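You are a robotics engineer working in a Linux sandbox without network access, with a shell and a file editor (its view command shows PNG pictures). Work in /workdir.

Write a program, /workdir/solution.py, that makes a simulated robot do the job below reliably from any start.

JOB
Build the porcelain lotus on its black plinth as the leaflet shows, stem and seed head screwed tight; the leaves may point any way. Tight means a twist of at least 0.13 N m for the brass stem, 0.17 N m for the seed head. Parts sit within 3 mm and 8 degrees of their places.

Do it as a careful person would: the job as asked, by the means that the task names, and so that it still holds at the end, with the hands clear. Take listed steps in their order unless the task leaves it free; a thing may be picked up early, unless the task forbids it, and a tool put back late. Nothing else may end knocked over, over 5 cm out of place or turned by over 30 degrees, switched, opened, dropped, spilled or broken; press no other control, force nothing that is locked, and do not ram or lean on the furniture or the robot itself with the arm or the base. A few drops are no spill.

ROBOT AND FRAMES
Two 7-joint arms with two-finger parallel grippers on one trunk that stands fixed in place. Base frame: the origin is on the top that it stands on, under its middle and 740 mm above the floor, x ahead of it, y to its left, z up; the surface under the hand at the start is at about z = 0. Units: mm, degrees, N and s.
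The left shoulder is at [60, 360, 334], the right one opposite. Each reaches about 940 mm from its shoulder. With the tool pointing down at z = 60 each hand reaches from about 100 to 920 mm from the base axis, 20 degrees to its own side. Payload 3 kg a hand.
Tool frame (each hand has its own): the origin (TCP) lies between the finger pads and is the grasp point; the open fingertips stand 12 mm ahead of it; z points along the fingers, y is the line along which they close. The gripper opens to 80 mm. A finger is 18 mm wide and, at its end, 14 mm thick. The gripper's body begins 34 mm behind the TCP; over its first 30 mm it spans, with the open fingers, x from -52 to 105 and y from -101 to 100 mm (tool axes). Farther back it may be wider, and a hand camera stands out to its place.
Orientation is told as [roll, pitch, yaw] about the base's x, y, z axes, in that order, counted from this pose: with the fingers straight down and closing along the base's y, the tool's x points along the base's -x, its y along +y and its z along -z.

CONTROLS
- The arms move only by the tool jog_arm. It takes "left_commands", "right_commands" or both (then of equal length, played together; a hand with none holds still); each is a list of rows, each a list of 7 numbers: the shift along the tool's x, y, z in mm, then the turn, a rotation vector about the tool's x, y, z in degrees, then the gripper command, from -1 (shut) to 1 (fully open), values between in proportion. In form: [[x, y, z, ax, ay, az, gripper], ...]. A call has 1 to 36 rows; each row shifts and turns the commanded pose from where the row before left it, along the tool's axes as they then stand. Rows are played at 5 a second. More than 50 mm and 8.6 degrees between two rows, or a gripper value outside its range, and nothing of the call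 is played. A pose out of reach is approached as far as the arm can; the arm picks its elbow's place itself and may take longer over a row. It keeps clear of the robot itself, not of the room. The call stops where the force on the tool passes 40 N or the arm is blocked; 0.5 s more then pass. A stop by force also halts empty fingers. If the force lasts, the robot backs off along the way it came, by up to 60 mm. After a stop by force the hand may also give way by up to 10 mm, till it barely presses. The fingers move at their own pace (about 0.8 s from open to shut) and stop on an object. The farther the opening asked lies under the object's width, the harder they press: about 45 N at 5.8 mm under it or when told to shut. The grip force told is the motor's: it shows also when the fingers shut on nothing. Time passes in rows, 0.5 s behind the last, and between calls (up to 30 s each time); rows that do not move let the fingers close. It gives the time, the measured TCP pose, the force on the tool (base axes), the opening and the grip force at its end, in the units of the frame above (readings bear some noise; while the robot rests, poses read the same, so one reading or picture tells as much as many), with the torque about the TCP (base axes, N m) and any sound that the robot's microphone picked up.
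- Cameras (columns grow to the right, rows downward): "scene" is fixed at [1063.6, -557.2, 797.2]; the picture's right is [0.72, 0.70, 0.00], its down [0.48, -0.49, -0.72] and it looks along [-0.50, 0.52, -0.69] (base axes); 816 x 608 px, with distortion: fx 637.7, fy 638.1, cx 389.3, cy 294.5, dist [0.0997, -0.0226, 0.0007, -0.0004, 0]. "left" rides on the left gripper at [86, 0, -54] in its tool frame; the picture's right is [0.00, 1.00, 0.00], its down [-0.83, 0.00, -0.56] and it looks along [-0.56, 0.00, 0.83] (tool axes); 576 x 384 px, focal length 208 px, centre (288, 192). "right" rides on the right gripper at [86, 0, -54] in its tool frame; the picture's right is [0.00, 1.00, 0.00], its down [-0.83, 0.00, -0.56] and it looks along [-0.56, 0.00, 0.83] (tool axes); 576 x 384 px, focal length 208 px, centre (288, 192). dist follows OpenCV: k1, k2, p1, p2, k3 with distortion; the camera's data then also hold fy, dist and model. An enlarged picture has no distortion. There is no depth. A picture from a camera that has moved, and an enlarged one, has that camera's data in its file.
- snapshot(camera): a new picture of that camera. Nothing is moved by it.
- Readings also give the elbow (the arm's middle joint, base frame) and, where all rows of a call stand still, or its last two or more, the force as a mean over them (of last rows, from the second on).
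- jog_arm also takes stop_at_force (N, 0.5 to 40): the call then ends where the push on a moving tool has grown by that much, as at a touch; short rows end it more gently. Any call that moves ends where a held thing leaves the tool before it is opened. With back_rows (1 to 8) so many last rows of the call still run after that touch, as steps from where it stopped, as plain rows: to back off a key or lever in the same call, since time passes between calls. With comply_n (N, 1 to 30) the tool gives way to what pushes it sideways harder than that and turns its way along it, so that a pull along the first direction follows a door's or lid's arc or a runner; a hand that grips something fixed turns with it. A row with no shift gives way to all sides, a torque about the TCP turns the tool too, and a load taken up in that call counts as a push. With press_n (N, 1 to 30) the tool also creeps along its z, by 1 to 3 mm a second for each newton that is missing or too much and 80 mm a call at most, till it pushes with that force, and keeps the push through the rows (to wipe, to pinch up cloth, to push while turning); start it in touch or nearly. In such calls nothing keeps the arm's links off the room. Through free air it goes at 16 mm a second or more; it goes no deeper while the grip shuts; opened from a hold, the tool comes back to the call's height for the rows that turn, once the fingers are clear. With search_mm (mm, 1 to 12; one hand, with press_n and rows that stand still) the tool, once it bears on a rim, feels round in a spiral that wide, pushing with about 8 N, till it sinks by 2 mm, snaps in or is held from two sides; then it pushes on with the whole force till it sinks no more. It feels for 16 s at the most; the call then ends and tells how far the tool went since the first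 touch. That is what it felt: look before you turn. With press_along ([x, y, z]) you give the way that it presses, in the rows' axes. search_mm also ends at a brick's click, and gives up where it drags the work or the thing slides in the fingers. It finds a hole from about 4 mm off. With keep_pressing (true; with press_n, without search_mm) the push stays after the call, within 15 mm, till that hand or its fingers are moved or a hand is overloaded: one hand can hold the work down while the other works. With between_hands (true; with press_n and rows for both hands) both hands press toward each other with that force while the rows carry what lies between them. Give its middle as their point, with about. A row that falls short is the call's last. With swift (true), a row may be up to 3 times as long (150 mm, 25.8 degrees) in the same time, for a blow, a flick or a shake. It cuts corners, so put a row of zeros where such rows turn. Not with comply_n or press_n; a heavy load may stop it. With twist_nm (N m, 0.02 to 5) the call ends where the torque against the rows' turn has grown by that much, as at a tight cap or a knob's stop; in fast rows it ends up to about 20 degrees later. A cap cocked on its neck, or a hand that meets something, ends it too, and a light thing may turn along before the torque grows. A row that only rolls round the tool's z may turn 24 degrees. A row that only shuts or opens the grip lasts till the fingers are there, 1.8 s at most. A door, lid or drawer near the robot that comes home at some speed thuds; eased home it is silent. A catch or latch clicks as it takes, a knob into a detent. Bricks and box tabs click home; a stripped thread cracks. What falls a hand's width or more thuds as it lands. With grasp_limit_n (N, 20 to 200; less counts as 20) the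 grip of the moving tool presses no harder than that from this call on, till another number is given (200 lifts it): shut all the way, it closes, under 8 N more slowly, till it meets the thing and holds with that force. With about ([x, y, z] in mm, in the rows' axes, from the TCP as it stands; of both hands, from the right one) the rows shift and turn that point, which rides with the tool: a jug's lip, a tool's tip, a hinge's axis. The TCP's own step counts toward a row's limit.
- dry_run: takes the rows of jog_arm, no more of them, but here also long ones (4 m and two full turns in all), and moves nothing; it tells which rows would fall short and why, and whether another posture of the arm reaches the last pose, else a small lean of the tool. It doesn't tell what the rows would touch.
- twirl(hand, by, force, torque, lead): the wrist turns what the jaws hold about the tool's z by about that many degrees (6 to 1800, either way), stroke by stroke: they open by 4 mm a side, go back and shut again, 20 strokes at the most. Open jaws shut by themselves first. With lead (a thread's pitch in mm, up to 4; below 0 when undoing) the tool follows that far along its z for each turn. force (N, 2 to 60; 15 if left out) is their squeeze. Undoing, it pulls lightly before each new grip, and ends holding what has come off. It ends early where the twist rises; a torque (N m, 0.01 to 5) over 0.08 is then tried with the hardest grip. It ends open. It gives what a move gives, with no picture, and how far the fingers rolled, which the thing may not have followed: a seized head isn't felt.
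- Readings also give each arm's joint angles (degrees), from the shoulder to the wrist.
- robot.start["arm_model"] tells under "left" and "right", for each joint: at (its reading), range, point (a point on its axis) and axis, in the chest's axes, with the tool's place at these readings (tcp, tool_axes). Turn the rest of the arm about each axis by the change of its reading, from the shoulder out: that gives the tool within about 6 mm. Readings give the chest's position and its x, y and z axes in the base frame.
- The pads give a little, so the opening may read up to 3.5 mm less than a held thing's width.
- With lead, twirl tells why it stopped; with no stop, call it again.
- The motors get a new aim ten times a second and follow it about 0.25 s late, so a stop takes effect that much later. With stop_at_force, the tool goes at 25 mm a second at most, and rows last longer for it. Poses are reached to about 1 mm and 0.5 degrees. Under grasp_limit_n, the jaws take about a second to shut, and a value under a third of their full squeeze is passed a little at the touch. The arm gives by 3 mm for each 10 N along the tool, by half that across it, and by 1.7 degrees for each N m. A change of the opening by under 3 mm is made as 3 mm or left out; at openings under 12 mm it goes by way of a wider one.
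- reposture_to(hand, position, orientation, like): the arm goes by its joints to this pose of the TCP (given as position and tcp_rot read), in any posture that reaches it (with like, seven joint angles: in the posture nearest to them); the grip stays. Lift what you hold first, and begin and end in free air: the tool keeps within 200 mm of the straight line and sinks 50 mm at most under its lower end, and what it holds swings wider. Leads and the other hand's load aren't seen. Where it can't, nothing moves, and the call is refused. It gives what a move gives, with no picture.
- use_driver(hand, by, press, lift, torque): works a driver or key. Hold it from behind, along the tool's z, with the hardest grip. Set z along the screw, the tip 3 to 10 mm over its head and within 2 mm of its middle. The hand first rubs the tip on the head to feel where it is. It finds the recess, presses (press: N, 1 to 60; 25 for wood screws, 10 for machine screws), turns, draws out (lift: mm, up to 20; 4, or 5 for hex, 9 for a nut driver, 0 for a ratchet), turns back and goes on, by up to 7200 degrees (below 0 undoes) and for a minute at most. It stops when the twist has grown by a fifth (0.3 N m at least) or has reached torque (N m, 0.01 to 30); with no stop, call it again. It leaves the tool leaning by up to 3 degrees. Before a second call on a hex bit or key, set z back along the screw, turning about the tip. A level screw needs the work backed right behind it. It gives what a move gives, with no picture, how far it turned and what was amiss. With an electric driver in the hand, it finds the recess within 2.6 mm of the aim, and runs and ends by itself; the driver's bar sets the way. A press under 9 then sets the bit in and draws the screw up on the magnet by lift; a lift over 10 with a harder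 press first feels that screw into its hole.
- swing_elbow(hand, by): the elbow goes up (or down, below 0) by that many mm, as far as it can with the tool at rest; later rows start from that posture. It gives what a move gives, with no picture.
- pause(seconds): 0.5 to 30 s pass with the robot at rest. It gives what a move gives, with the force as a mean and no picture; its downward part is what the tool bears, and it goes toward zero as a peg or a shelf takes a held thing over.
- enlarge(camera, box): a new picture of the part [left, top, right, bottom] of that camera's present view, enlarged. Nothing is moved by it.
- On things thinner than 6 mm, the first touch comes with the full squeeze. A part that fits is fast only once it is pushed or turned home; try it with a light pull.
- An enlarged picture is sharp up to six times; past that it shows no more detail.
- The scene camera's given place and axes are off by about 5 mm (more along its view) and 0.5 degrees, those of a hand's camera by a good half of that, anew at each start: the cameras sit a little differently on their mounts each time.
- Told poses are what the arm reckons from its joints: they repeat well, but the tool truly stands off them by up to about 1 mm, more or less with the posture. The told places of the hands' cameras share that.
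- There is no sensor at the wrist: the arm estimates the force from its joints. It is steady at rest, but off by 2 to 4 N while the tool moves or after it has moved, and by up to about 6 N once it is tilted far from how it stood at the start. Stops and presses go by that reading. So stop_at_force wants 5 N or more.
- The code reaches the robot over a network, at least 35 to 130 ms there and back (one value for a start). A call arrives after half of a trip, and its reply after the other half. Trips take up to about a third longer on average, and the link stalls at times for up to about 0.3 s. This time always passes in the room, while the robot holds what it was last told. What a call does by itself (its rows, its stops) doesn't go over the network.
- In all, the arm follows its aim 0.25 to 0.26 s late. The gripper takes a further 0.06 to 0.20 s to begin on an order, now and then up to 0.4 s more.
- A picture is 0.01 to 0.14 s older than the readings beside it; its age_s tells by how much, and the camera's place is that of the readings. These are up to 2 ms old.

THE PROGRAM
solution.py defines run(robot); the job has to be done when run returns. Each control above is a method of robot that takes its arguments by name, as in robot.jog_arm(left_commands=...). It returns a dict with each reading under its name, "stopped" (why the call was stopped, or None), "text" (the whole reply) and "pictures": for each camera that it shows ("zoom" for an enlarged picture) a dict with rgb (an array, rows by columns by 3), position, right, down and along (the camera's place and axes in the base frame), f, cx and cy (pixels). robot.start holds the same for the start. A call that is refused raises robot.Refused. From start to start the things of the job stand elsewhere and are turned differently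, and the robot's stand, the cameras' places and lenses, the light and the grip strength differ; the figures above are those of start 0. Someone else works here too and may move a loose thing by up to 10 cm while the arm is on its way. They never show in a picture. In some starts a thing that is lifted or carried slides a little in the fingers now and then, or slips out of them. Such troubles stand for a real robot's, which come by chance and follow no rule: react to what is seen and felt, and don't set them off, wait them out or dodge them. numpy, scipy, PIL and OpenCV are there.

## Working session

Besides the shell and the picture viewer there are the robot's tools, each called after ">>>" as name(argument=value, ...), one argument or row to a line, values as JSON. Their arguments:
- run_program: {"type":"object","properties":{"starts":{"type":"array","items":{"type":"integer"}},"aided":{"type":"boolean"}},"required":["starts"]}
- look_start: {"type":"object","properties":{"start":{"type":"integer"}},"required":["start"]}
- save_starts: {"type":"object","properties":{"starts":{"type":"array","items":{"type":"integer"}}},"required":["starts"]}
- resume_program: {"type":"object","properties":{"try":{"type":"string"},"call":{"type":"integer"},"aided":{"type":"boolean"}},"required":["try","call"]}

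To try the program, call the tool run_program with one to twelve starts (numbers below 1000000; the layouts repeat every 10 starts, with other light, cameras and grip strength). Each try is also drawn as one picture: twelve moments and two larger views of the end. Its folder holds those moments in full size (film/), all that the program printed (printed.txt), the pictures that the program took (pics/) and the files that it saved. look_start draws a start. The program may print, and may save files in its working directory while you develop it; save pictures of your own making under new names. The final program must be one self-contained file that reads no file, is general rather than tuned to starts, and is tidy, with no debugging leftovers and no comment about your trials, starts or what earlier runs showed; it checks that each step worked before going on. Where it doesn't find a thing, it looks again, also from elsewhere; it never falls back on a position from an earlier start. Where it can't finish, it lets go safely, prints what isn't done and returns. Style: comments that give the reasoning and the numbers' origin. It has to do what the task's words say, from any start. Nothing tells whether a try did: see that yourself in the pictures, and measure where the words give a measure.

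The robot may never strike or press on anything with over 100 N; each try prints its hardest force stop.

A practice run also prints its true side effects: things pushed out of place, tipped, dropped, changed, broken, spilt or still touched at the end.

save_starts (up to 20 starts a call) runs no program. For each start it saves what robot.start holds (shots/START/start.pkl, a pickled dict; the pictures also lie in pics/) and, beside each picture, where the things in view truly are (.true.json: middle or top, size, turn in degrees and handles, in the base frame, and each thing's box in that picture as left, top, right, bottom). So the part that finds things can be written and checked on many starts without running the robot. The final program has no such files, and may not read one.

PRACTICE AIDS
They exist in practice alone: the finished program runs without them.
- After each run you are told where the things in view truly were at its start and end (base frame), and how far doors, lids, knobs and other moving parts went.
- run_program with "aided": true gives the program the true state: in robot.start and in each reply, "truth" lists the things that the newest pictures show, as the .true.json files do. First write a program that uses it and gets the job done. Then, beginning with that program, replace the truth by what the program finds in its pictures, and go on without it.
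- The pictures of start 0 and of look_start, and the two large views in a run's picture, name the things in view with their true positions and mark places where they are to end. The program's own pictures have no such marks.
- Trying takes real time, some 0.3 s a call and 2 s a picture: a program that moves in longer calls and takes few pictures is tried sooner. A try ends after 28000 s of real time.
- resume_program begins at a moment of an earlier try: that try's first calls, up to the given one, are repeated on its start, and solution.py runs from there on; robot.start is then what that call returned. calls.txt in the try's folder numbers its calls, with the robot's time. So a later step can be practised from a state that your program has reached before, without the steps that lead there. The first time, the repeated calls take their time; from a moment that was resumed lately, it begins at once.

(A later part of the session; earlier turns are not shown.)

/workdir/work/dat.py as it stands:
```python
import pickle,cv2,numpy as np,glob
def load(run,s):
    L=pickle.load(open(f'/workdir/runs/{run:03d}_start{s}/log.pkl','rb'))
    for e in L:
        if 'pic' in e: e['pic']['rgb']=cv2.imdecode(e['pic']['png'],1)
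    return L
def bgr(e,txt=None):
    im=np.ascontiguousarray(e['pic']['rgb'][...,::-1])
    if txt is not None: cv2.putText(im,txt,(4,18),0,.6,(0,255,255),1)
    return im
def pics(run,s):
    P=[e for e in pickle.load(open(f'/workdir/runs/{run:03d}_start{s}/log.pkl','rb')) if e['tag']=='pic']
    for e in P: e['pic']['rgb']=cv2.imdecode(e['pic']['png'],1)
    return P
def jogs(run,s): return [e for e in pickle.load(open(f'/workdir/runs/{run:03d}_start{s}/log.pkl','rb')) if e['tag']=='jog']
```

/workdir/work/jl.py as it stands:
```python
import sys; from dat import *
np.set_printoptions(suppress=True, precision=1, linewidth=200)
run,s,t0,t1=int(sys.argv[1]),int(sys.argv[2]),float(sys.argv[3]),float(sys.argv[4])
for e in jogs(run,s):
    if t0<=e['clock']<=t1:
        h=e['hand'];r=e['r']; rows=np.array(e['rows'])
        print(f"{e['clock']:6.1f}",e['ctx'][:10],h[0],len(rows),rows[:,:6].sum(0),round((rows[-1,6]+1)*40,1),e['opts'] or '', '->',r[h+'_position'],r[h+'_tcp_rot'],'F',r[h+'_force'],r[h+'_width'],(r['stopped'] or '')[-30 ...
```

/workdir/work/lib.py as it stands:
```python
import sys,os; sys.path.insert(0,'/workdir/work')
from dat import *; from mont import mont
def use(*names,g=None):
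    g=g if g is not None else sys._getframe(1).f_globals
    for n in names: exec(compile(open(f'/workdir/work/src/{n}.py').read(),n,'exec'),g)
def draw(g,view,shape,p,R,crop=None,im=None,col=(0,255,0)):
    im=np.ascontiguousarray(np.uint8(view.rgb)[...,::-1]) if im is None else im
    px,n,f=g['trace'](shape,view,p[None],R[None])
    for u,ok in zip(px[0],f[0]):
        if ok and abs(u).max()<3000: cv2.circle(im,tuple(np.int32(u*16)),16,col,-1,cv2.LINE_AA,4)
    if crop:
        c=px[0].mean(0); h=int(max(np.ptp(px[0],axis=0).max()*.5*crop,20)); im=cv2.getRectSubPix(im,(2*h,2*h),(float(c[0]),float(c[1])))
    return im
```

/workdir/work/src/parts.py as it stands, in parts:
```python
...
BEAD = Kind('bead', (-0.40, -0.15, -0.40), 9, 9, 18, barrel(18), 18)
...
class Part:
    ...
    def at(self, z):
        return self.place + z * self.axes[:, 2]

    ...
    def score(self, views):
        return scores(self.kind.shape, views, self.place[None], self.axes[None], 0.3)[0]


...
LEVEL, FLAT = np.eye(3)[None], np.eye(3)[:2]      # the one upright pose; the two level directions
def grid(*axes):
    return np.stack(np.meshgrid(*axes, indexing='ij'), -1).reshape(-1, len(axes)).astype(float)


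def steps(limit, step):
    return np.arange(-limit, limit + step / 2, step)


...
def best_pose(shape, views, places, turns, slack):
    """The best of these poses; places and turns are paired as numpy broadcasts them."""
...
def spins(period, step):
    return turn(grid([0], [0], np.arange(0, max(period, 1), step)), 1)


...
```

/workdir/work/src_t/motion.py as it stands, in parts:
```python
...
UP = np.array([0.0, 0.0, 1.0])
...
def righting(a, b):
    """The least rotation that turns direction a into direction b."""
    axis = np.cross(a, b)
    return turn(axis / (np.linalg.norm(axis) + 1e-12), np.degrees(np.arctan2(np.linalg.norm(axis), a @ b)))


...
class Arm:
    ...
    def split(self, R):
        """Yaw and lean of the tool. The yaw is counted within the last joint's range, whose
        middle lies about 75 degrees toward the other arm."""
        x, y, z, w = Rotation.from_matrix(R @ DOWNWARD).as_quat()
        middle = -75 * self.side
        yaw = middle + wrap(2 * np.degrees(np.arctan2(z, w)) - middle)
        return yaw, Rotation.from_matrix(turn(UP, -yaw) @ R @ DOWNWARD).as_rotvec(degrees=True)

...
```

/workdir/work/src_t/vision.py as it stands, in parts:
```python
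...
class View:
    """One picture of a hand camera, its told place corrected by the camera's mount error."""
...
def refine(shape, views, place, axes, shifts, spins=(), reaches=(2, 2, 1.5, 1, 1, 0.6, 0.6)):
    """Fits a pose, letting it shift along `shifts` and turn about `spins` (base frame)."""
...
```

```bash
cd /workdir/work && python - <<'E'
import glob,re,numpy as np
for f in sorted(glob.glob('../runs/0[23][0-9]_start*/log.txt')):
    if int(f.split('/')[2][:3])<22: continue
    last=None
    for l in open(f):
        m=re.search(r'#(\d+) (recognise bead at \[.*?\]|line_up) ([\d.]+) bead \[(.*?)\] ax \[(.*?)\].*TRUE \[(.*?)\] yaw (\S+) tilt (\d+)',l)
        if not m: continue
        p=np.array(m[4].split(),float); ax=np.radians(np.array(m[5].split(),float)); c=p+9*ax; t=np.array(m[6].split(','),float)
        s=f"#{m[1]} {m[3]} d {np.round(c-t,1)} tilt {np.degrees(np.arccos(np.clip(ax[2],-1,1))):.0f}"
        if m[2]!='line_up': last=s; continue
        if 60<int(m[8])<120: print(f.split('/')[2], t, '|',last,'|',s); last='    ->'
E
```

```text
022_start73 [ 587. -439.    9.] | #72 0.44 d [-1.2 -0.3 10. ] tilt 90 | #73 0.40 d [-2.9 -1.4  0. ] tilt 90
022_start73 [ 587. -439.    9.] |     -> | #74 0.62 d [0.  0.2 0. ] tilt 90
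022_start77 [ 403. -445.    9.] | #24 0.44 d [-1.7  0.2 10. ] tilt 90 | #25 0.43 d [-2.7 -0.3  0. ] tilt 90
022_start77 [ 403. -445.    9.] |     -> | #26 0.65 d [1.  0.6 0. ] tilt 90
022_start78 [ 424. -434.    9.] | #24 0.42 d [-1.  -0.8 10. ] tilt 90 | #25 0.61 d [-3.4 -1.   0. ] tilt 90
022_start78 [ 424. -434.    9.] |     -> | #26 0.63 d [-0.6 -0.3  0. ] tilt 90
023_start2000 [ 548. -453.    9.] | #59 0.45 d [-1.   0.1  0. ] tilt 90 | #60 0.64 d [1.  1.8 0. ] tilt 90
023_start2000 [ 638. -160.    9.] | #102 0.49 d [-3.1  0.8 10. ] tilt 90 | #103 0.28 d [-2.3 -0.   0. ] tilt 90
023_start2000 [ 638. -160.    9.] | #110 0.48 d [-2.7  1.7  4.8] tilt 90 | #111 0.39 d [-3.5  0.1 -5.2] tilt 90
023_start2000 [ 638. -160.    9.] |     -> | #112 0.51 d [ 0.3 -1.4  4.8] tilt 90
023_start2008 [ 424. -434.    9.] | #24 0.48 d [ 0.  -0.6  0. ] tilt 90 | #25 0.63 d [-0.5  0.7  0. ] tilt 90
023_start2008 [ 632. -222.   19.] | #122 0.49 d [0.6 1.4 0. ] tilt 90 | #123 0.40 d [-0.2  1.9  0. ] tilt 90
023_start2008 [ 632. -222.   19.] |     -> | #124 0.66 d [-0.3 -0.   0. ] tilt 90
024_start2001 [ 355. -156.    9.] | #183 0.59 d [-0.2  0.2 10. ] tilt 90 | #184 0.36 d [-3.  1.  0.] tilt 90
024_start2001 [ 355. -156.    9.] |     -> | #185 0.59 d [-0.1  0.8  0. ] tilt 90
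024_start2001 [ 355. -156.    9.] |     -> | #186 0.57 d [0.  0.9 0. ] tilt 90
024_start2001 [ 411. -432.    9.] | #208 0.51 d [ 0.5 -1.8 10. ] tilt 90 | #209 0.41 d [-1.5  3.2  0. ] tilt 90
024_start2001 [ 411. -432.    9.] |     -> | #210 0.70 d [0.7 0.3 0. ] tilt 90
024_start2001 [ 411. -432.    9.] |     -> | #211 0.67 d [0.7 0.2 0. ] tilt 90
024_start2001 [ 411. -432.    9.] | #218 0.51 d [ 0.6 -1.7 10. ] tilt 90 | #219 0.45 d [ 2.4 -5.5 10. ] tilt 90
024_start2001 [ 411. -432.    9.] |     -> | #220 0.66 d [0.8 0.1 0. ] tilt 90
024_start2001 [ 411. -432.    9.] | #227 0.54 d [0.8 0.2 0. ] tilt 90 | #228 0.67 d [0.6 0.2 0. ] tilt 90
024_start2002 [ 676. -249.    9.] | #167 0.55 d [ 0.1 -0.6  0. ] tilt 90 | #168 0.69 d [ 1.3 -0.4  0. ] tilt 90
024_start2002 [ 416. -134.   19.] | #197 0.49 d [ 0.1 -1.1  0. ] tilt 90 | #198 0.67 d [ 1.1 -0.7  0. ] tilt 90
024_start2003 [ 587. -439.    9.] | #22 0.45 d [ 0.3 -0.7  0. ] tilt 90 | #23 0.63 d [-0.8 -0.5  0. ] tilt 90
024_start2003 [ 589. -430.    9.] | #96 0.53 d [0.5 0.  0. ] tilt 90 | #97 0.67 d [ 0.4 -0.3  0. ] tilt 90
024_start2003 [ 589. -430.    9.] | #104 0.55 d [0.6 0.3 0. ] tilt 90 | #105 0.67 d [-0.8  0.6  0. ] tilt 90
024_start2003 [ 589. -430.    9.] | #112 0.55 d [0.5 0.1 0. ] tilt 90 | #113 0.68 d [ 0.3 -0.2  0. ] tilt 90
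024_start2003 [ 589. -430.    9.] | #120 0.52 d [0.7 0.1 0. ] tilt 90 | #121 0.67 d [-0.8  0.5  0. ] tilt 90
024_start2003 [ 589. -430.    9.] | #128 0.55 d [0.5 0.3 0. ] tilt 90 | #129 0.65 d [ 0.2 -0.3  0. ] tilt 90
024_start2004 [ 636. -235.   19.] | #116 0.50 d [0.5 0.4 0. ] tilt 90 | #117 0.70 d [ 0.5 -0.6  0. ] tilt 90
024_start2006 [ 518. -415.    9.] | #82 0.42 d [ 0.  -1.1  0. ] tilt 90 | #83 0.69 d [ 0.6 -0.3  0. ] tilt 90
024_start2007 [ 324. -474.    9.] | #99 0.52 d [ 1.9 -3.8  0. ] tilt 90 | #100 0.68 d [0.6 0.5 0. ] tilt 90
024_start83 [ 587. -439.    9.] | #64 0.43 d [-1.9  0.2 10. ] tilt 90 | #65 0.43 d [-3.  -1.2  0. ] tilt 90
024_start83 [ 587. -439.    9.] |     -> | #66 0.66 d [0.2 0.6 0. ] tilt 90
024_start88 [ 424. -434.    9.] | #24 0.45 d [-2.2  0.2 10. ] tilt 90 | #25 0.43 d [-1.6 -0.6  0. ] tilt 90
024_start88 [ 424. -434.    9.] |     -> | #26 0.64 d [-1.   1.2  0. ] tilt 90
025_start2010 [ 616. -194.   19.] | #80 0.54 d [-0.6  0.9  0. ] tilt 90 | #81 0.67 d [-0.4  0.2  0. ] tilt 90
025_start2010 [ 385. -314.   19.] | #102 0.48 d [-1.3  1.7  0. ] tilt 90 | #103 0.36 d [  2.5   6.  -10. ] tilt 90
025_start2010 [ 385. -314.   19.] | #110 0.47 d [-1.3  1.9  0. ] tilt 90 | #111 0.67 d [-1.2 -0.2  0. ] tilt 90
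025_start2010 [ 385. -314.   19.] |     -> | #112 0.68 d [-1.1  0.1  0. ] tilt 90
025_start2010 [ 364. -341.   19.] | #127 0.38 d [-0.9  2.   0. ] tilt 90 | #128 0.27 d [  3.8   0.4 -10. ] tilt 90
025_start2010 [ 364. -341.   19.] | #135 0.37 d [-0.8  2.1  0. ] tilt 90 | #136 0.45 d [-0.1 -0.6  0. ] tilt 90
025_start2010 [ 582. -238.   19.] | #143 0.59 d [-1.5  0.5  0. ] tilt 90 | #144 0.56 d [-1.1 -0.4  0. ] tilt 90
025_start2013 [ 558. -154.    9.] | #92 0.46 d [ 0.2 -0.4  0. ] tilt 90 | #93 0.42 d [ 1.5 -0.3  0. ] tilt 90
025_start2013 [ 558. -154.    9.] |     -> | #94 0.42 d [ 1.2 -0.3  0. ] tilt 90
025_start2013 [ 460. -239.   19.] | #101 0.48 d [ 0.3 -0.5  0. ] tilt 90 | #102 0.66 d [ 0.2 -0.4  0. ] tilt 90
025_start2013 [ 460. -239.   19.] |     -> | #103 0.67 d [ 0.2 -0.1  0. ] tilt 90
025_start2013 [ 476. -167.    9.] | #134 0.41 d [-0.8 -1.8 10. ] tilt 90 | #135 0.49 d [-5.1 -6.2 10. ] tilt 90
025_start2013 [ 476. -167.    9.] |     -> | #136 0.25 d [-6.4 -3.6 10. ] tilt 90
025_start2013 [ 476. -167.    9.] | #143 0.42 d [-0.8 -2.1 10. ] tilt 90 | #144 0.51 d [-4.1  1.8  0. ] tilt 90
025_start2013 [ 476. -167.    9.] | #151 0.39 d [-0.8 -2.2 10. ] tilt 90 | #152 0.42 d [ 0.6 -1.6  0. ] tilt 90
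025_start2013 [ 476. -167.    9.] |     -> | #153 0.44 d [-0.4 -0.5  0. ] tilt 90
025_start2013 [ 476. -167.    9.] |     -> | #154 0.53 d [-0.3 -1.4 10. ] tilt 90
025_start2013 [ 476. -168.    9.] | #161 0.42 d [ 0.7 -2.3  0. ] tilt 90 | #162 0.45 d [ 0.8 -1.   0. ] tilt 90
025_start2013 [ 476. -168.    9.] | #169 0.44 d [ 0.5 -2.4  0. ] tilt 90 | #170 0.47 d [ 0.4 -1.   0. ] tilt 90
025_start2013 [ 476. -168.    9.] | #177 0.40 d [-1.1 -1.5 10. ] tilt 90 | #178 0.49 d [ 0.8 -0.8  0. ] tilt 90
025_start2017 [ 403. -445.    9.] | #22 0.49 d [0.5 0.1 0. ] tilt 90 | #23 0.66 d [0.9 0.3 0. ] tilt 90
025_start2017 [ 403. -445.    9.] | #28 0.46 d [0.6 0.  0. ] tilt 90 | #29 0.71 d [0.5 0.6 0. ] tilt 90
025_start2017 [ 561. -149.    9.] | #51 0.56 d [ 0.5 -0.3  0. ] tilt 90 | #52 0.65 d [ 0.9 -0.3  0. ] tilt 90
025_start2017 [ 589. -185.   19.] | #107 0.52 d [0.2 0.4 0. ] tilt 90 | #108 0.60 d [-0.   0.5  0. ] tilt 90
025_start2017 [ 560. -449.    9.] | #133 0.49 d [0.1 0.5 0. ] tilt 90 | #134 0.66 d [0.2 0.5 0. ] tilt 90
025_start2017 [ 538. -231.   19.] | #165 0.55 d [ 0.7 -0.   0. ] tilt 90 | #166 0.77 d [ 0.4 -0.   0. ] tilt 90
025_start2018 [ 424. -434.    9.] | #24 0.47 d [-1.  -0.6  0. ] tilt 90 | #25 0.66 d [0.6 1.  0. ] tilt 90
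025_start2018 [ 355. -468.    9.] | #74 0.42 d [-0.5  0.4  0. ] tilt 90 | #75 0.69 d [1.  0.8 0. ] tilt 90
025_start2018 [ 433. -128.    9.] | #103 0.46 d [-0.2  0.8  0. ] tilt 90 | #104 0.63 d [0.8 2.  0. ] tilt 90
025_start2018 [ 591. -167.    9.] | #129 0.37 d [-3.2  2.3  0. ] tilt 90 | #130 0.40 d [ -1.4   1.1 -10. ] tilt 90
025_start2018 [ 591. -167.    9.] |     -> | #131 0.50 d [ -2.4  -2.4 -20. ] tilt 90
025_start2018 [ 591. -167.    9.] | #138 0.40 d [-3.8  3.  10. ] tilt 90 | #139 0.66 d [-7.4  5.8 10. ] tilt 90
025_start2018 [ 591. -167.    9.] |     -> | #140 0.57 d [-8.2  5.  10. ] tilt 90
025_start2018 [ 463. -242.   19.] | #147 0.47 d [0.1 0.  0. ] tilt 90 | #148 0.42 d [0.6 1.7 0. ] tilt 90
025_start2018 [ 463. -242.   19.] | #155 0.46 d [-0. -0.  0.] tilt 90 | #156 0.45 d [0.3 2.2 0. ] tilt 90
025_start2018 [ 461. -241.   19.] | #163 0.48 d [-0.4  0.5  0. ] tilt 90 | #164 0.67 d [0.6 1.5 0. ] tilt 90
026_start93 [ 587. -439.    9.] | #64 0.43 d [-3.  -0.6 10. ] tilt 90 | #65 0.45 d [-3.3 -1.4  0. ] tilt 90
026_start93 [ 587. -439.    9.] |     -> | #66 0.65 d [-0. -0.  0.] tilt 90
026_start97 [ 403. -445.    9.] | #64 0.45 d [-0.7 -0.5  0. ] tilt 90 | #65 0.62 d [0.8 0.5 0. ] tilt 90
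026_start97 [ 403. -445.    9.] |     -> | #66 0.63 d [0.7 0.6 0. ] tilt 90
026_start98 [ 424. -434.    9.] | #44 0.44 d [-3.4  1.3 10. ] tilt 90 | #45 0.44 d [-1.9 -0.8  0. ] tilt 90
026_start98 [ 424. -434.    9.] |     -> | #46 0.65 d [0.1 0.3 0. ] tilt 90
029_start123 [ 587. -439.    9.] | #44 0.44 d [1.  0.3 0. ] tilt 90 | #45 0.64 d [-0.8 -0.1  0. ] tilt 90
029_start123 [ 587. -439.    9.] |     -> | #46 0.63 d [-0.8 -0.1  0. ] tilt 90
029_start127 [ 403. -445.    9.] | #64 0.44 d [-1.6  1.2 10. ] tilt 90 | #65 0.43 d [-3.  -0.7  0. ] tilt 90
029_start127 [ 403. -445.    9.] |     -> | #66 0.61 d [0.1 1.1 0. ] tilt 90
029_start128 [ 424. -434.    9.] | #24 0.49 d [-1.2  0.1  0. ] tilt 90 | #25 0.45 d [ -1.4   3.4 -10. ] tilt 90
029_start128 [ 424. -434.    9.] |     -> | #26 0.59 d [ -2.    3.1 -20. ] tilt 90
029_start128 [ 424. -434.    9.] | #33 0.50 d [-1.2 -0.2  0. ] tilt 90 | #34 0.64 d [-0.3  0.5  0. ] tilt 90
029_start137 [ 403. -445.    9.] | #24 0.45 d [ 0.   1.3 10. ] tilt 90 | #25 0.44 d [-2.9  0.1  0. ] tilt 90
029_start137 [ 403. -445.    9.] |     -> | #26 0.63 d [-0.1  1.3  0. ] tilt 90
029_start138 [ 424. -434.    9.] | #53 0.43 d [-1.1  1.3 10. ] tilt 90 | #54 0.41 d [-3.3 -1.   0. ] tilt 90
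029_start138 [ 424. -434.    9.] |     -> | #55 0.66 d [-0.2  0.8  0. ] tilt 90
031_start133 [ 587. -439.    9.] | #66 0.40 d [-1.4 -0.1 10. ] tilt 90 | #67 0.46 d [-6.  -0.5 10. ] tilt 90
031_start133 [ 587. -439.    9.] |     -> | #68 0.32 d [-9.  -4.1  0. ] tilt 90
031_start133 [ 587. -439.    9.] | #75 0.45 d [ 0.5 -0.3  0. ] tilt 90 | #76 0.61 d [-0.5 -1.4  0. ] tilt 90
031_start4027 [ 403. -445.    9.] | #24 0.46 d [-1.5  0.5  0. ] tilt 90 | #25 0.49 d [ -1.5   3.  -10. ] tilt 90
031_start4028 [ 423. -434.    9.] | #24 0.44 d [-0.9 -1.1 10. ] tilt 90 | #25 0.43 d [-2.4 -0.8  0. ] tilt 90
031_start4028 [ 423. -434.    9.] |     -> | #26 0.46 d [  1.6   2.3 -10. ] tilt 90
031_start4028 [ 423. -434.    9.] |     -> | #27 0.49 d [ -1.6   5.1 -20. ] tilt 90
031_start4028 [ 423. -434.    9.] | #34 0.46 d [-1. -1. 10.] tilt 90 | #35 0.68 d [0.1 0.5 0. ] tilt 90
031_start4028 [ 423. -434.    9.] |     -> | #36 0.68 d [0.2 0.6 0. ] tilt 90
```

```bash
cd /workdir/work && cat > t_ly.py <<'E'
from lib import *
import glob,re
cv2.setNumThreads(1)
use('motion','vision','parts')
np.set_printoptions(linewidth=200,suppress=True,precision=1)
cases=[]
if not os.path.exists('ly.pkl'):
  for f in sorted(glob.glob('../runs/0[23][0-9]_start*/log.txt')):
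    run,s=map(int,re.search(r'(\d+)_start(\d+)',f).groups())
    if run<22: continue
    last=None;P=None
    for l in open(f):
        m=re.search(r'#(\d+) (recognise bead at \[.*?\]|line_up) ([\d.]+) bead \[(.*?)\] ax \[(.*?)\].*TRUE \[(.*?)\] yaw (\S+) tilt (\d+)',l)
        if not m: continue
        p=np.array(m[4].split(),float); ax=np.radians(np.array(m[5].split(),float)); t=np.array(m[6].split(','),float)
        if m[2]=='line_up' and 60<int(m[8])<120 and abs(last[1][2])<.5:
            P=P or pics(run,s)
            if int(m[1])<len(P):
                e=P[int(m[1])]; cases.append((run,s,int(m[1]),e['pic'],e['mount'],last,t,float(m[7]),p+9*ax))
        last=(p,ax/np.linalg.norm(ax))
  pickle.dump(cases,open('ly.pkl','wb'))
cases=pickle.load(open('ly.pkl','rb'))
def new(view,part,rng,slack):
    kind=part.kind
    turns = spins(360, 7.5) @ part.axes
    middles = part.at(9)*[1,1,0] + grid(steps(rng, 1), steps(rng, 1), [9,19])
    guess = best_pose(kind.shape, [view], middles[:, None] - 9 * turns[:, :, 2], turns, slack)
    return Part(kind, *refine(kind.shape, [view], *guess, FLAT, UP))
tot={}
for run,s,n,pic,mount,(p,ax),t,yaw,old in cases:
    view=View(pic,mount); part=Part(BEAD,p,righting(UP,ax)); out=[]
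    for rng,slack in ((4,1),(6,1),(6,0.6)):
        q=new(view,part,rng,slack); d=q.at(9)-t; out.append((np.linalg.norm(d),q.score([view])))
        tot.setdefault((rng,slack),[]).append(np.linalg.norm(d))
    tot.setdefault('old',[]).append(np.linalg.norm(old-t))
    if max(o[0] for o in out)>3: print(run,s,n,f'old {np.linalg.norm(old-t):.1f}',' '.join(f'{a:.1f}/{b:.2f}' for a,b in out))
for k,v in tot.items(): v=np.array(v); print(k,len(v),(v>3).sum(),(v>5).sum())
E
time python t_ly.py
```

```text
22 73 73 old 3.2 3.2/0.42 3.2/0.42 3.2/0.42
22 78 25 old 3.6 3.6/0.64 3.6/0.64 1.9/0.63
23 2000 103 old 2.3 12.6/0.54 12.6/0.54 12.6/0.54
23 2008 123 old 1.9 1.3/0.40 13.8/0.39 13.8/0.39
24 2001 184 old 3.2 3.2/0.38 3.2/0.38 0.6/0.55
24 2001 209 old 3.6 3.3/0.43 3.3/0.43 0.8/0.47
24 2001 219 old 11.6 0.4/0.50 12.5/0.60 12.5/0.60
24 2003 121 old 0.9 1.0/0.67 1.0/0.67 10.1/0.52
24 2003 129 old 0.3 0.3/0.66 0.3/0.66 11.6/0.47
24 83 65 old 3.2 3.2/0.43 13.2/0.57 13.2/0.57
24 88 25 old 1.7 3.4/0.44 13.6/0.60 13.6/0.60
25 2010 103 old 11.9 11.9/0.36 13.0/0.37 13.0/0.35
25 2010 128 old 10.7 4.2/0.34 4.2/0.34 1.0/0.52
25 2013 93 old 1.6 1.6/0.43 12.5/0.50 12.5/0.52
25 2013 94 old 1.3 1.2/0.44 12.6/0.52 12.6/0.52
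25 2013 135 old 12.8 12.8/0.49 12.8/0.49 12.8/0.49
25 2013 136 old 12.4 7.3/0.23 0.8/0.65 0.8/0.65
25 2013 144 old 4.5 3.9/0.26 3.9/0.26 3.9/0.51
25 2013 153 old 0.6 10.1/0.57 12.0/0.49 12.0/0.49
25 2013 154 old 10.1 10.1/0.50 10.1/0.50 10.1/0.52
25 2013 162 old 1.2 0.3/0.43 0.3/0.43 11.8/0.46
25 2013 170 old 1.0 10.1/0.48 10.1/0.48 10.1/0.48
25 2013 178 old 1.1 1.1/0.49 11.5/0.42 11.5/0.41
25 2018 130 old 10.2 1.2/0.47 1.2/0.47 10.5/0.44
25 2018 131 old 20.3 1.0/0.48 1.0/0.48 10.3/0.50
25 2018 139 old 13.7 13.7/0.66 13.7/0.66 13.7/0.66
25 2018 140 old 13.8 13.8/0.57 13.8/0.57 13.8/0.58
25 2018 148 old 1.8 1.7/0.38 13.4/0.44 13.4/0.43
25 2018 156 old 2.3 2.0/0.35 13.7/0.44 13.7/0.44
26 93 65 old 3.6 3.7/0.45 3.7/0.45 13.5/0.58
26 98 45 old 2.0 2.0/0.45 13.7/0.60 13.7/0.60
29 127 65 old 3.1 3.1/0.44 13.4/0.64 3.0/0.43
29 138 54 old 3.4 3.4/0.43 3.4/0.43 3.4/0.43
31 133 67 old 11.7 11.7/0.46 11.7/0.48 0.4/0.46
31 133 68 old 9.9 14.1/0.33 2.2/0.62 2.2/0.62
31 4028 25 old 2.5 0.8/0.48 13.0/0.55 13.0/0.60
31 4028 27 old 20.7 10.1/0.55 10.1/0.55 3.1/0.49
(4, 1) 99 23 12
(6, 1) 99 30 22
(6, 0.6) 99 29 25
old 99 28 19
real	2m17.261s
user	2m5.331s
sys	0m11.041s
```

```bash
cd /workdir/work && python jl.py 31 130 640 672 | cut -c1-230; grep -n "overload\|passed its\|passed" ../runs/0{29,30,31}_start*/log.txt | cut -c1-190 | grep -v 4026 | grep -v 4027 | head -20
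```

```text
 640.1 thread l 1 [-0.3 -0.4  0.  -0.5  0.1  0.1] 0.0  -> [470.0, -9.4, 237.9] [0.0, -0.1, 22.6] F [-0.7, -0.7, -1.1] 25.9 
 640.8 thread l 1 [-0.4 -0.3  0.   0.   0.1  0.1] 0.0  -> [471.8, -9.9, 237.8] [0.0, 0.0, 22.6] F [-1.3, 0.0, -0.3] 25.9 
 642.0 thread l 1 [ 1.1  0.9 10.9  0.   0.   0.1] 0.0 {'stop_at_force': 7} -> [470.2, -9.9, 231.1] [0.0, -0.1, 22.6] F [-0.1, 0.4, -0.3] 25.9 , as far along as the tool got
 644.1 swivel l 7 [-0.  -0.5  0.2  0.1 -0.  45. ] 0.0  -> [470.3, -10.1, 230.9] [0.0, 0.0, -22.4] F [-0.4, -0.6, -0.1] 25.9 
 645.6 let_go l 1 [0. 0. 0. 0. 0. 0.] 33.9  -> [470.3, -10.2, 230.8] [0.1, 0.0, -22.9] F [-0.2, -0.2, -0.6] 33.8 
 646.5 let_go l 2 [ -0.   0. -40.  -0.  -0.  -0.] 33.9  -> [469.9, -9.8, 271.4] [0.0, 0.0, -22.9] F [1.4, -0.9, -1.6] 33.8 
 648.3 true_up l 6 [-33.9   8.8 -23.7   6.6  34.  -21.6] 80.0  -> [511.5, -10.4, 285.7] [0.1, 34.2, 0.2] F [-0.5, -1.0, 0.2] 79.9 
 652.0 hold_plint r 13 [ -8.5  60.  239.3 -62.2  47.1  61.3] 68.0  -> [469.3, -159.7, 210.0] [-0.4, 69.0, -90.4] F [1.3, 0.0, -1.3] 67.7 
 654.5 hold_plint r 6 [-116.    -0.4  146.5   -0.4    0.1   -0.1] 68.0  -> [470.1, -64.2, 48.7] [0.9, 69.2, -89.5] F [-0.3, 0.5, -2.6] 67.7 
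 656.8 hold_plint r 11 [-13.1  -0.1   5.   -0.    0.    0. ] 68.0 {'stop_at_force': 8} -> [469.7, -64.5, 42.1] [0.5, 69.1, -89.8] F [0.8, 1.2, -0.5] 67.7 , as far along as the tool got
 657.9 hold_plint r 6 [0. 0. 0. 0. 0. 0.] 68.0 {'press_n': 22, 'press_along': [-0.9342044743210294, -0.0031130868146815316, 0.3567244158297178], 'keep_pressing': True} -> [471.2, -63.4, 42.0] [-0.1, 69.8, -90.5] F [0.3, 1.0, 0.1] 
 659.7 hold_plint r 6 [0. 0. 0. 0. 0. 0.] 68.0 {'press_n': 22, 'press_along': [-0.9384930227595559, 0.0006026587414056928, 0.345297673079436], 'keep_pressing': True} -> [473.3, -60.9, 41.8] [0.1, 70.5, -90.3] F [0.4, 0.9, 24.4] 67
 662.0 screw l 8 [ 27.3  15.3  31.8  14.5 -34.2 -47. ] 56.0  -> [469.8, -10.4, 265.2] [0.1, -0.1, 50.0] F [0.3, -0.6, -0.5] 55.9 
 664.3 screw l 1 [-0.   0.2 33.9  0.1  0.1  0. ] 56.0 {'stop_at_force': 10} -> [470.1, -9.8, 231.1] [0.2, 0.0, 49.9] F [0.5, -1.3, -0.7] 55.9 d pose is now the measured one
 665.0 clear_hand r 1 [11.3  0.  -4.   0.   0.   0. ] 68.0  -> [473.6, -61.7, 53.9] [0.0, 70.4, -90.4] F [0.0, 1.1, -2.8] 67.7 
 666.0 let_go r 1 [0. 0. 0. 0. 0. 0.] 75.7  -> [473.7, -61.7, 53.9] [0.1, 70.4, -90.3] F [0.1, 1.1, -2.9] 75.8 
 666.9 let_go r 2 [ -0.   0. -40.   0.   0.   0.] 75.7  -> [473.0, -99.1, 67.5] [0.1, 70.4, -90.3] F [0.6, 2.6, -1.6] 75.8 
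 668.7 let_go r 6 [ 157.2    0.2 -117.5    0.     0.     0. ] 75.7  -> [472.8, -157.6, 254.5] [-0.2, 70.3, -90.6] F [2.7, 0.6, -2.1] 75.8 
 671.8 clear_hand r 13 [ -10.   -43.8 -211.5   63.3  -48.3  -60.9] 80.0  -> [560.6, -331.3, 387.3] [0.3, 22.2, 0.5] F [-0.5, 0.0, -1.3] 79.7 
../runs/030_start4001/log.txt:306:[ 796.1]    jog pick_up left stopped in row 1 (left hand): the force on the tool passed i [] [] [539.1, 150.3, 24.8] [-3.2, 2.8, 2.4] 25.1
../runs/030_start4006/log.txt:322:[ 830.9]    jog  left stopped in row 10 (left hand): the force on the tool passed  [] [] [226.6, 344.4, 73.0] [-0.4, 0.0, -0.6] 25.3
../runs/030_start4006/log.txt:323:[ 830.9]   placing: the left hand did not get through: stopped in row 10 (left hand): the force on the tool passed its limit at 40 N (the readings are from 
../runs/030_start4011/log.txt:412:[1101.3]    jog pick_up left stopped in row 1 (left hand): the force on the tool passed i [] [] [351.0, 386.1, 23.8] [0.1, -0.5, 2.7] 39.7
../runs/030_start4011/log.txt:431:[1139.3]    jog pick_up left stopped in row 1 (left hand): the force on the tool passed i [] [] [342.1, 392.8, 25.3] [-0.9, -0.7, 0.7] 39.7
../runs/031_start130/log.txt:269:[ 657.9]    jog hold_plinth right stopped in row 3 (right hand): the force on the tool passed  [] [] [471.2, -63.4, 42.0] [0.3, 1.0, 0.1] 67.7
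../runs/031_start130/log.txt:271:[ 664.3]    jog screw left stopped in row 1 (right hand): the force on the tool passed  [] [] [470.1, -9.8, 231.1] [0.5, -1.3, -0.7] 55.9
../runs/031_start130/log.txt:272:[ 664.3] SETBACK in screw the left hand did not get through: stopped in row 1 (right hand): the force on the tool passed its limit at 40 N (the readings are 
```

```bash
cd /workdir/work && sed -n 255,285p ../runs/031_start130/log.txt | cut -c1-220; python - <<'E'
import glob,re,pickle,numpy as np
for d in sorted(glob.glob('../runs/0[23][0-9]_start*/log.pkl')):
    run,s=map(int,re.search(r'(\d+)_start(\d+)',d).groups())
    if run<29: continue
    L=[e for e in pickle.load(open(d,'rb')) if e['tag']=='jog']
    out=[]
    for i,e in enumerate(L):
        if 'keep_pressing' in e['opts']:
            h=e['hand']; a=L[i-1]['r']; r=e['r']
            out.append(f"{e['ctx'][:4]} {h[0]} dz {r[h+'_position'][2]-a[h+'_position'][2]:.1f} F {r[h+'_force'][2]:.0f}"+(' STOP' if r['stopped'] else ''))
    print(run,s,' | '.join(out))
E
```

```text
[ 633.5]     picked seed head [ 0.71 -0.04 23.8 ] ax [ -0.3    0.1  -57.29] yaw -11.8 w 25.9 32.7
[ 635.6]   #130 post [469.89  -9.78   0.  ] plinth [472.23 -11.99   0.  ]
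[ 635.6]   #131 look_in_hand 0.67 seed head [527.58  10.49 223.91] ax [ 0.18  0.02 57.29] yaw 47.0 TRUE [528.0, 10.0, 236.0] yaw -159.0 tilt 0
[ 635.6]     held seed head [ 0.47 -0.04 22.97] ax [ -0.02   0.1  -57.29] yaw 120.3 w 25.9
[ 637.9]   #132 look_in_hand 0.68 seed head [470.12 -10.44 223.02] ax [ 0.02  0.02 57.29] yaw 47.5 TRUE [470.0, -11.0, 236.0] yaw -158.0 tilt 0
[ 637.9]     held seed head [ 0.63 -0.04 22.88] ax [ -0.03   0.1  -57.29] yaw 117.3 w 25.9
[ 642.0]    jog thread left stopped in row 1 (left hand): the force on the tool changed  [] [] [470.2, -9.9, 231.1] [-0.1, 0.4, -0.3] 25.9
[ 642.0]   threaded base [469.67 -10.16 208.21] lowest 207.0 tcp [470.2  -9.9 231.1] 23 [-0.  -0.1 -0. ] [-0.1, 0.4, -0.3]
[ 644.1]     turn left 45 T [0.04, -0.14, 0.12] F [-0.4, -0.6, -0.1] 33.2 25.9 [470.3 -10.1 230.9]
[ 648.3]   #133 true_up 0.39 smallest ring [470.15 -10.24 185.  ] ax [ 0.   0.  57.3] yaw 5.2 TRUE [470.0, -10.0, 197.0] yaw 65.0 tilt 4
[ 652.0]   #134 fit_plinth 0.57 plinth [468.93 -11.19   0.  ] ax [ 0.   0.  57.3] yaw -0.3 TRUE [470.0, -10.0, 21.0] yaw 90.0 tilt 0
[ 652.0]   #134 fit_plinth 0.57 plinth [468.94 -11.15   0.  ] ax [ 0.   0.  57.3] yaw -0.3 TRUE [470.0, -10.0, 21.0] yaw 90.0 tilt 0
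[ 652.0]   #134 fit_plinth 0.57 plinth [468.93 -11.19   0.  ] ax [ 0.   0.  57.3] yaw -0.3 TRUE [470.0, -10.0, 21.0] yaw 90.0 tilt 0
[ 656.8]    jog hold_plinth right stopped in row 9 (right hand): the force on the tool changed [] [] [469.7, -64.5, 42.1] [0.8, 1.2, -0.5] 67.7
[ 657.9]    jog hold_plinth right stopped in row 3 (right hand): the force on the tool passed  [] [] [471.2, -63.4, 42.0] [0.3, 1.0, 0.1] 67.7
[ 659.7]   hold right [473.3 -60.9  41.8] [0.4, 0.9, 24.4]
[ 664.3]    jog screw left stopped in row 1 (right hand): the force on the tool passed  [] [] [470.1, -9.8, 231.1] [0.5, -1.3, -0.7] 55.9
[ 664.3] SETBACK in screw the left hand did not get through: stopped in row 1 (right hand): the force on the tool passed its limit at 40 N (the readings are from after the stop); the commanded pose is now the measured on
[ 677.8] ALL inspect lotus_plin:21/90/0 stem_bead:119/-47/4 large_lotu:68/-1/4 stem_bead:55/-82/0 small_lotu:101/1/4 stem_bead:87/93/4 sepal_ring:134/160/4 widest_pet:162/-45/4 wide_petal:175/115/4 narrow_pet:186/93/4 sm
[ 677.8]   #135 fit_plinth 0.70 plinth [468.8  -10.22   0.  ] ax [ 0.   0.  57.3] yaw -0.1 TRUE [470.0, -10.0, 21.0] yaw 90.0 tilt 0
[ 677.8]   #135 fit_plinth 0.70 plinth [468.8  -10.22   0.  ] ax [ 0.   0.  57.3] yaw -0.1 TRUE [470.0, -10.0, 21.0] yaw 90.0 tilt 0
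[ 677.8]   #135 fit_plinth 0.70 plinth [468.8  -10.22   0.  ] ax [ 0.   0.  57.3] yaw -0.1 TRUE [470.0, -10.0, 21.0] yaw 90.0 tilt 0
[ 677.8]   #135 inspect 0.77 seed head [469.34 -10.22 207.59] ax [ 0.   0.  57.3] yaw 2.2 TRUE [470.0, -10.0, 220.0] yaw 156.0 tilt 0
[ 681.7]   #136 fit_plinth 0.58 plinth [468.64 -11.32   0.  ] ax [ 0.   0.  57.3] yaw -0.3 TRUE [470.0, -10.0, 21.0] yaw 90.0 tilt 0
[ 681.7]   #136 fit_plinth 0.58 plinth [468.65 -11.27   0.  ] ax [ 0.   0.  57.3] yaw -0.3 TRUE [470.0, -10.0, 21.0] yaw 90.0 tilt 0
[ 681.7]   #136 fit_plinth 0.58 plinth [468.64 -11.32   0.  ] ax [ 0.   0.  57.3] yaw -0.3 TRUE [470.0, -10.0, 21.0] yaw 90.0 tilt 0
[ 686.6]    jog hold_plinth right stopped in row 9 (right hand): the force on the tool changed [] [] [468.1, -64.3, 42.3] [-0.2, 1.4, -0.4] 67.7
[ 688.4]   hold right [469.9 -63.6  42.3] [-0.2, 1.3, 21.8]
[ 692.8]   #137 look_at 0.65 seed head [469.52  -9.96 208.1 ] ax [ 0.   0.  57.3] yaw 2.3 TRUE [470.0, -10.0, 220.0] yaw 156.0 tilt 0
[ 700.5]     turn left 262 T [0.01, -0.04, 0.03] F [0.5, -0.4, -0.5] 32.8 25.4 [469.8  -9.9 230.8]
[ 704.6]   #138 look_at 0.64 seed head [469.49 -10.   206.9 ] ax [ 0.   0.  57.3] yaw -2.3 TRUE [470.0, -10.0, 219.0] yaw -105.0 tilt 0
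29 120 hold l dz -0.2 F 22 | hold r dz 0.0 F 22
29 121 hold l dz 0.0 F 23 | hold r dz -0.3 F 22
29 122 hold l dz -0.2 F 20 | hold r dz -0.1 F 21
29 123 hold l dz 0.0 F 20 | hold r dz 0.0 F 23
29 124 hold l dz 0.1 F 22 | hold r dz -0.2 F 22
29 125 hold l dz -0.3 F 24 | hold r dz 0.0 F 22
29 126 hold l dz -0.2 F 24 | hold r dz -0.4 F 20
29 127 hold l dz -0.1 F 23 | hold r dz -0.1 F 23
29 128 hold l dz -0.1 F 20 | hold r dz 0.2 F 22
29 129 hold l dz -0.1 F 20 | hold r dz -0.3 F 22
29 137 hold l dz -0.3 F 22 | hold r dz -0.3 F 23
29 138 hold l dz -0.3 F 19 | hold r dz -0.2 F 23
30 4000 hold l dz -0.2 F 21 | hold r dz -0.3 F 21
30 4001 hold l dz -0.3 F 23 | hold r dz -0.1 F 24
30 4002 hold l dz -0.3 F 24 | hold r dz -0.1 F 22
30 4004 hold l dz -0.4 F 22 | hold r dz 0.0 F 22
30 4005 hold l dz 0.2 F 21 | hold r dz -0.1 F 21
30 4006 hold l dz 0.2 F 20 | hold r dz -0.2 F 21
30 4009 hold l dz 0.1 F 22 | hold r dz -0.2 F 22
30 4011 hold l dz -0.2 F 22 | hold r dz 0.0 F 23
31 130 hold l dz -0.2 F 21 | hold r dz -0.1 F 0 STOP | hold r dz -0.2 F 24 | hold r dz 0.0 F 22
31 131 hold l dz -0.1 F 22 | hold r dz -0.1 F 20
31 132 hold l dz -0.3 F 22 | hold r dz -0.2 F 23
31 133 hold l dz 0.0 F 22 | hold r dz -0.3 F 23
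31 134 hold l dz -0.3 F 23 | hold r dz -0.1 F 21
31 135 hold l dz -0.1 F 23 | hold r dz -0.3 F 22
31 136 hold l dz 0.0 F 22 | hold r dz -0.2 F 19
31 139 hold l dz -0.2 F 23
31 4025 hold l dz -0.4 F 22 | hold r dz -0.1 F 20
31 4026 hold l dz 0.1 F 23 | hold r dz -0.2 F 22
31 4027 hold l dz -0.2 F 22
31 4028 hold l dz -0.2 F 22
```

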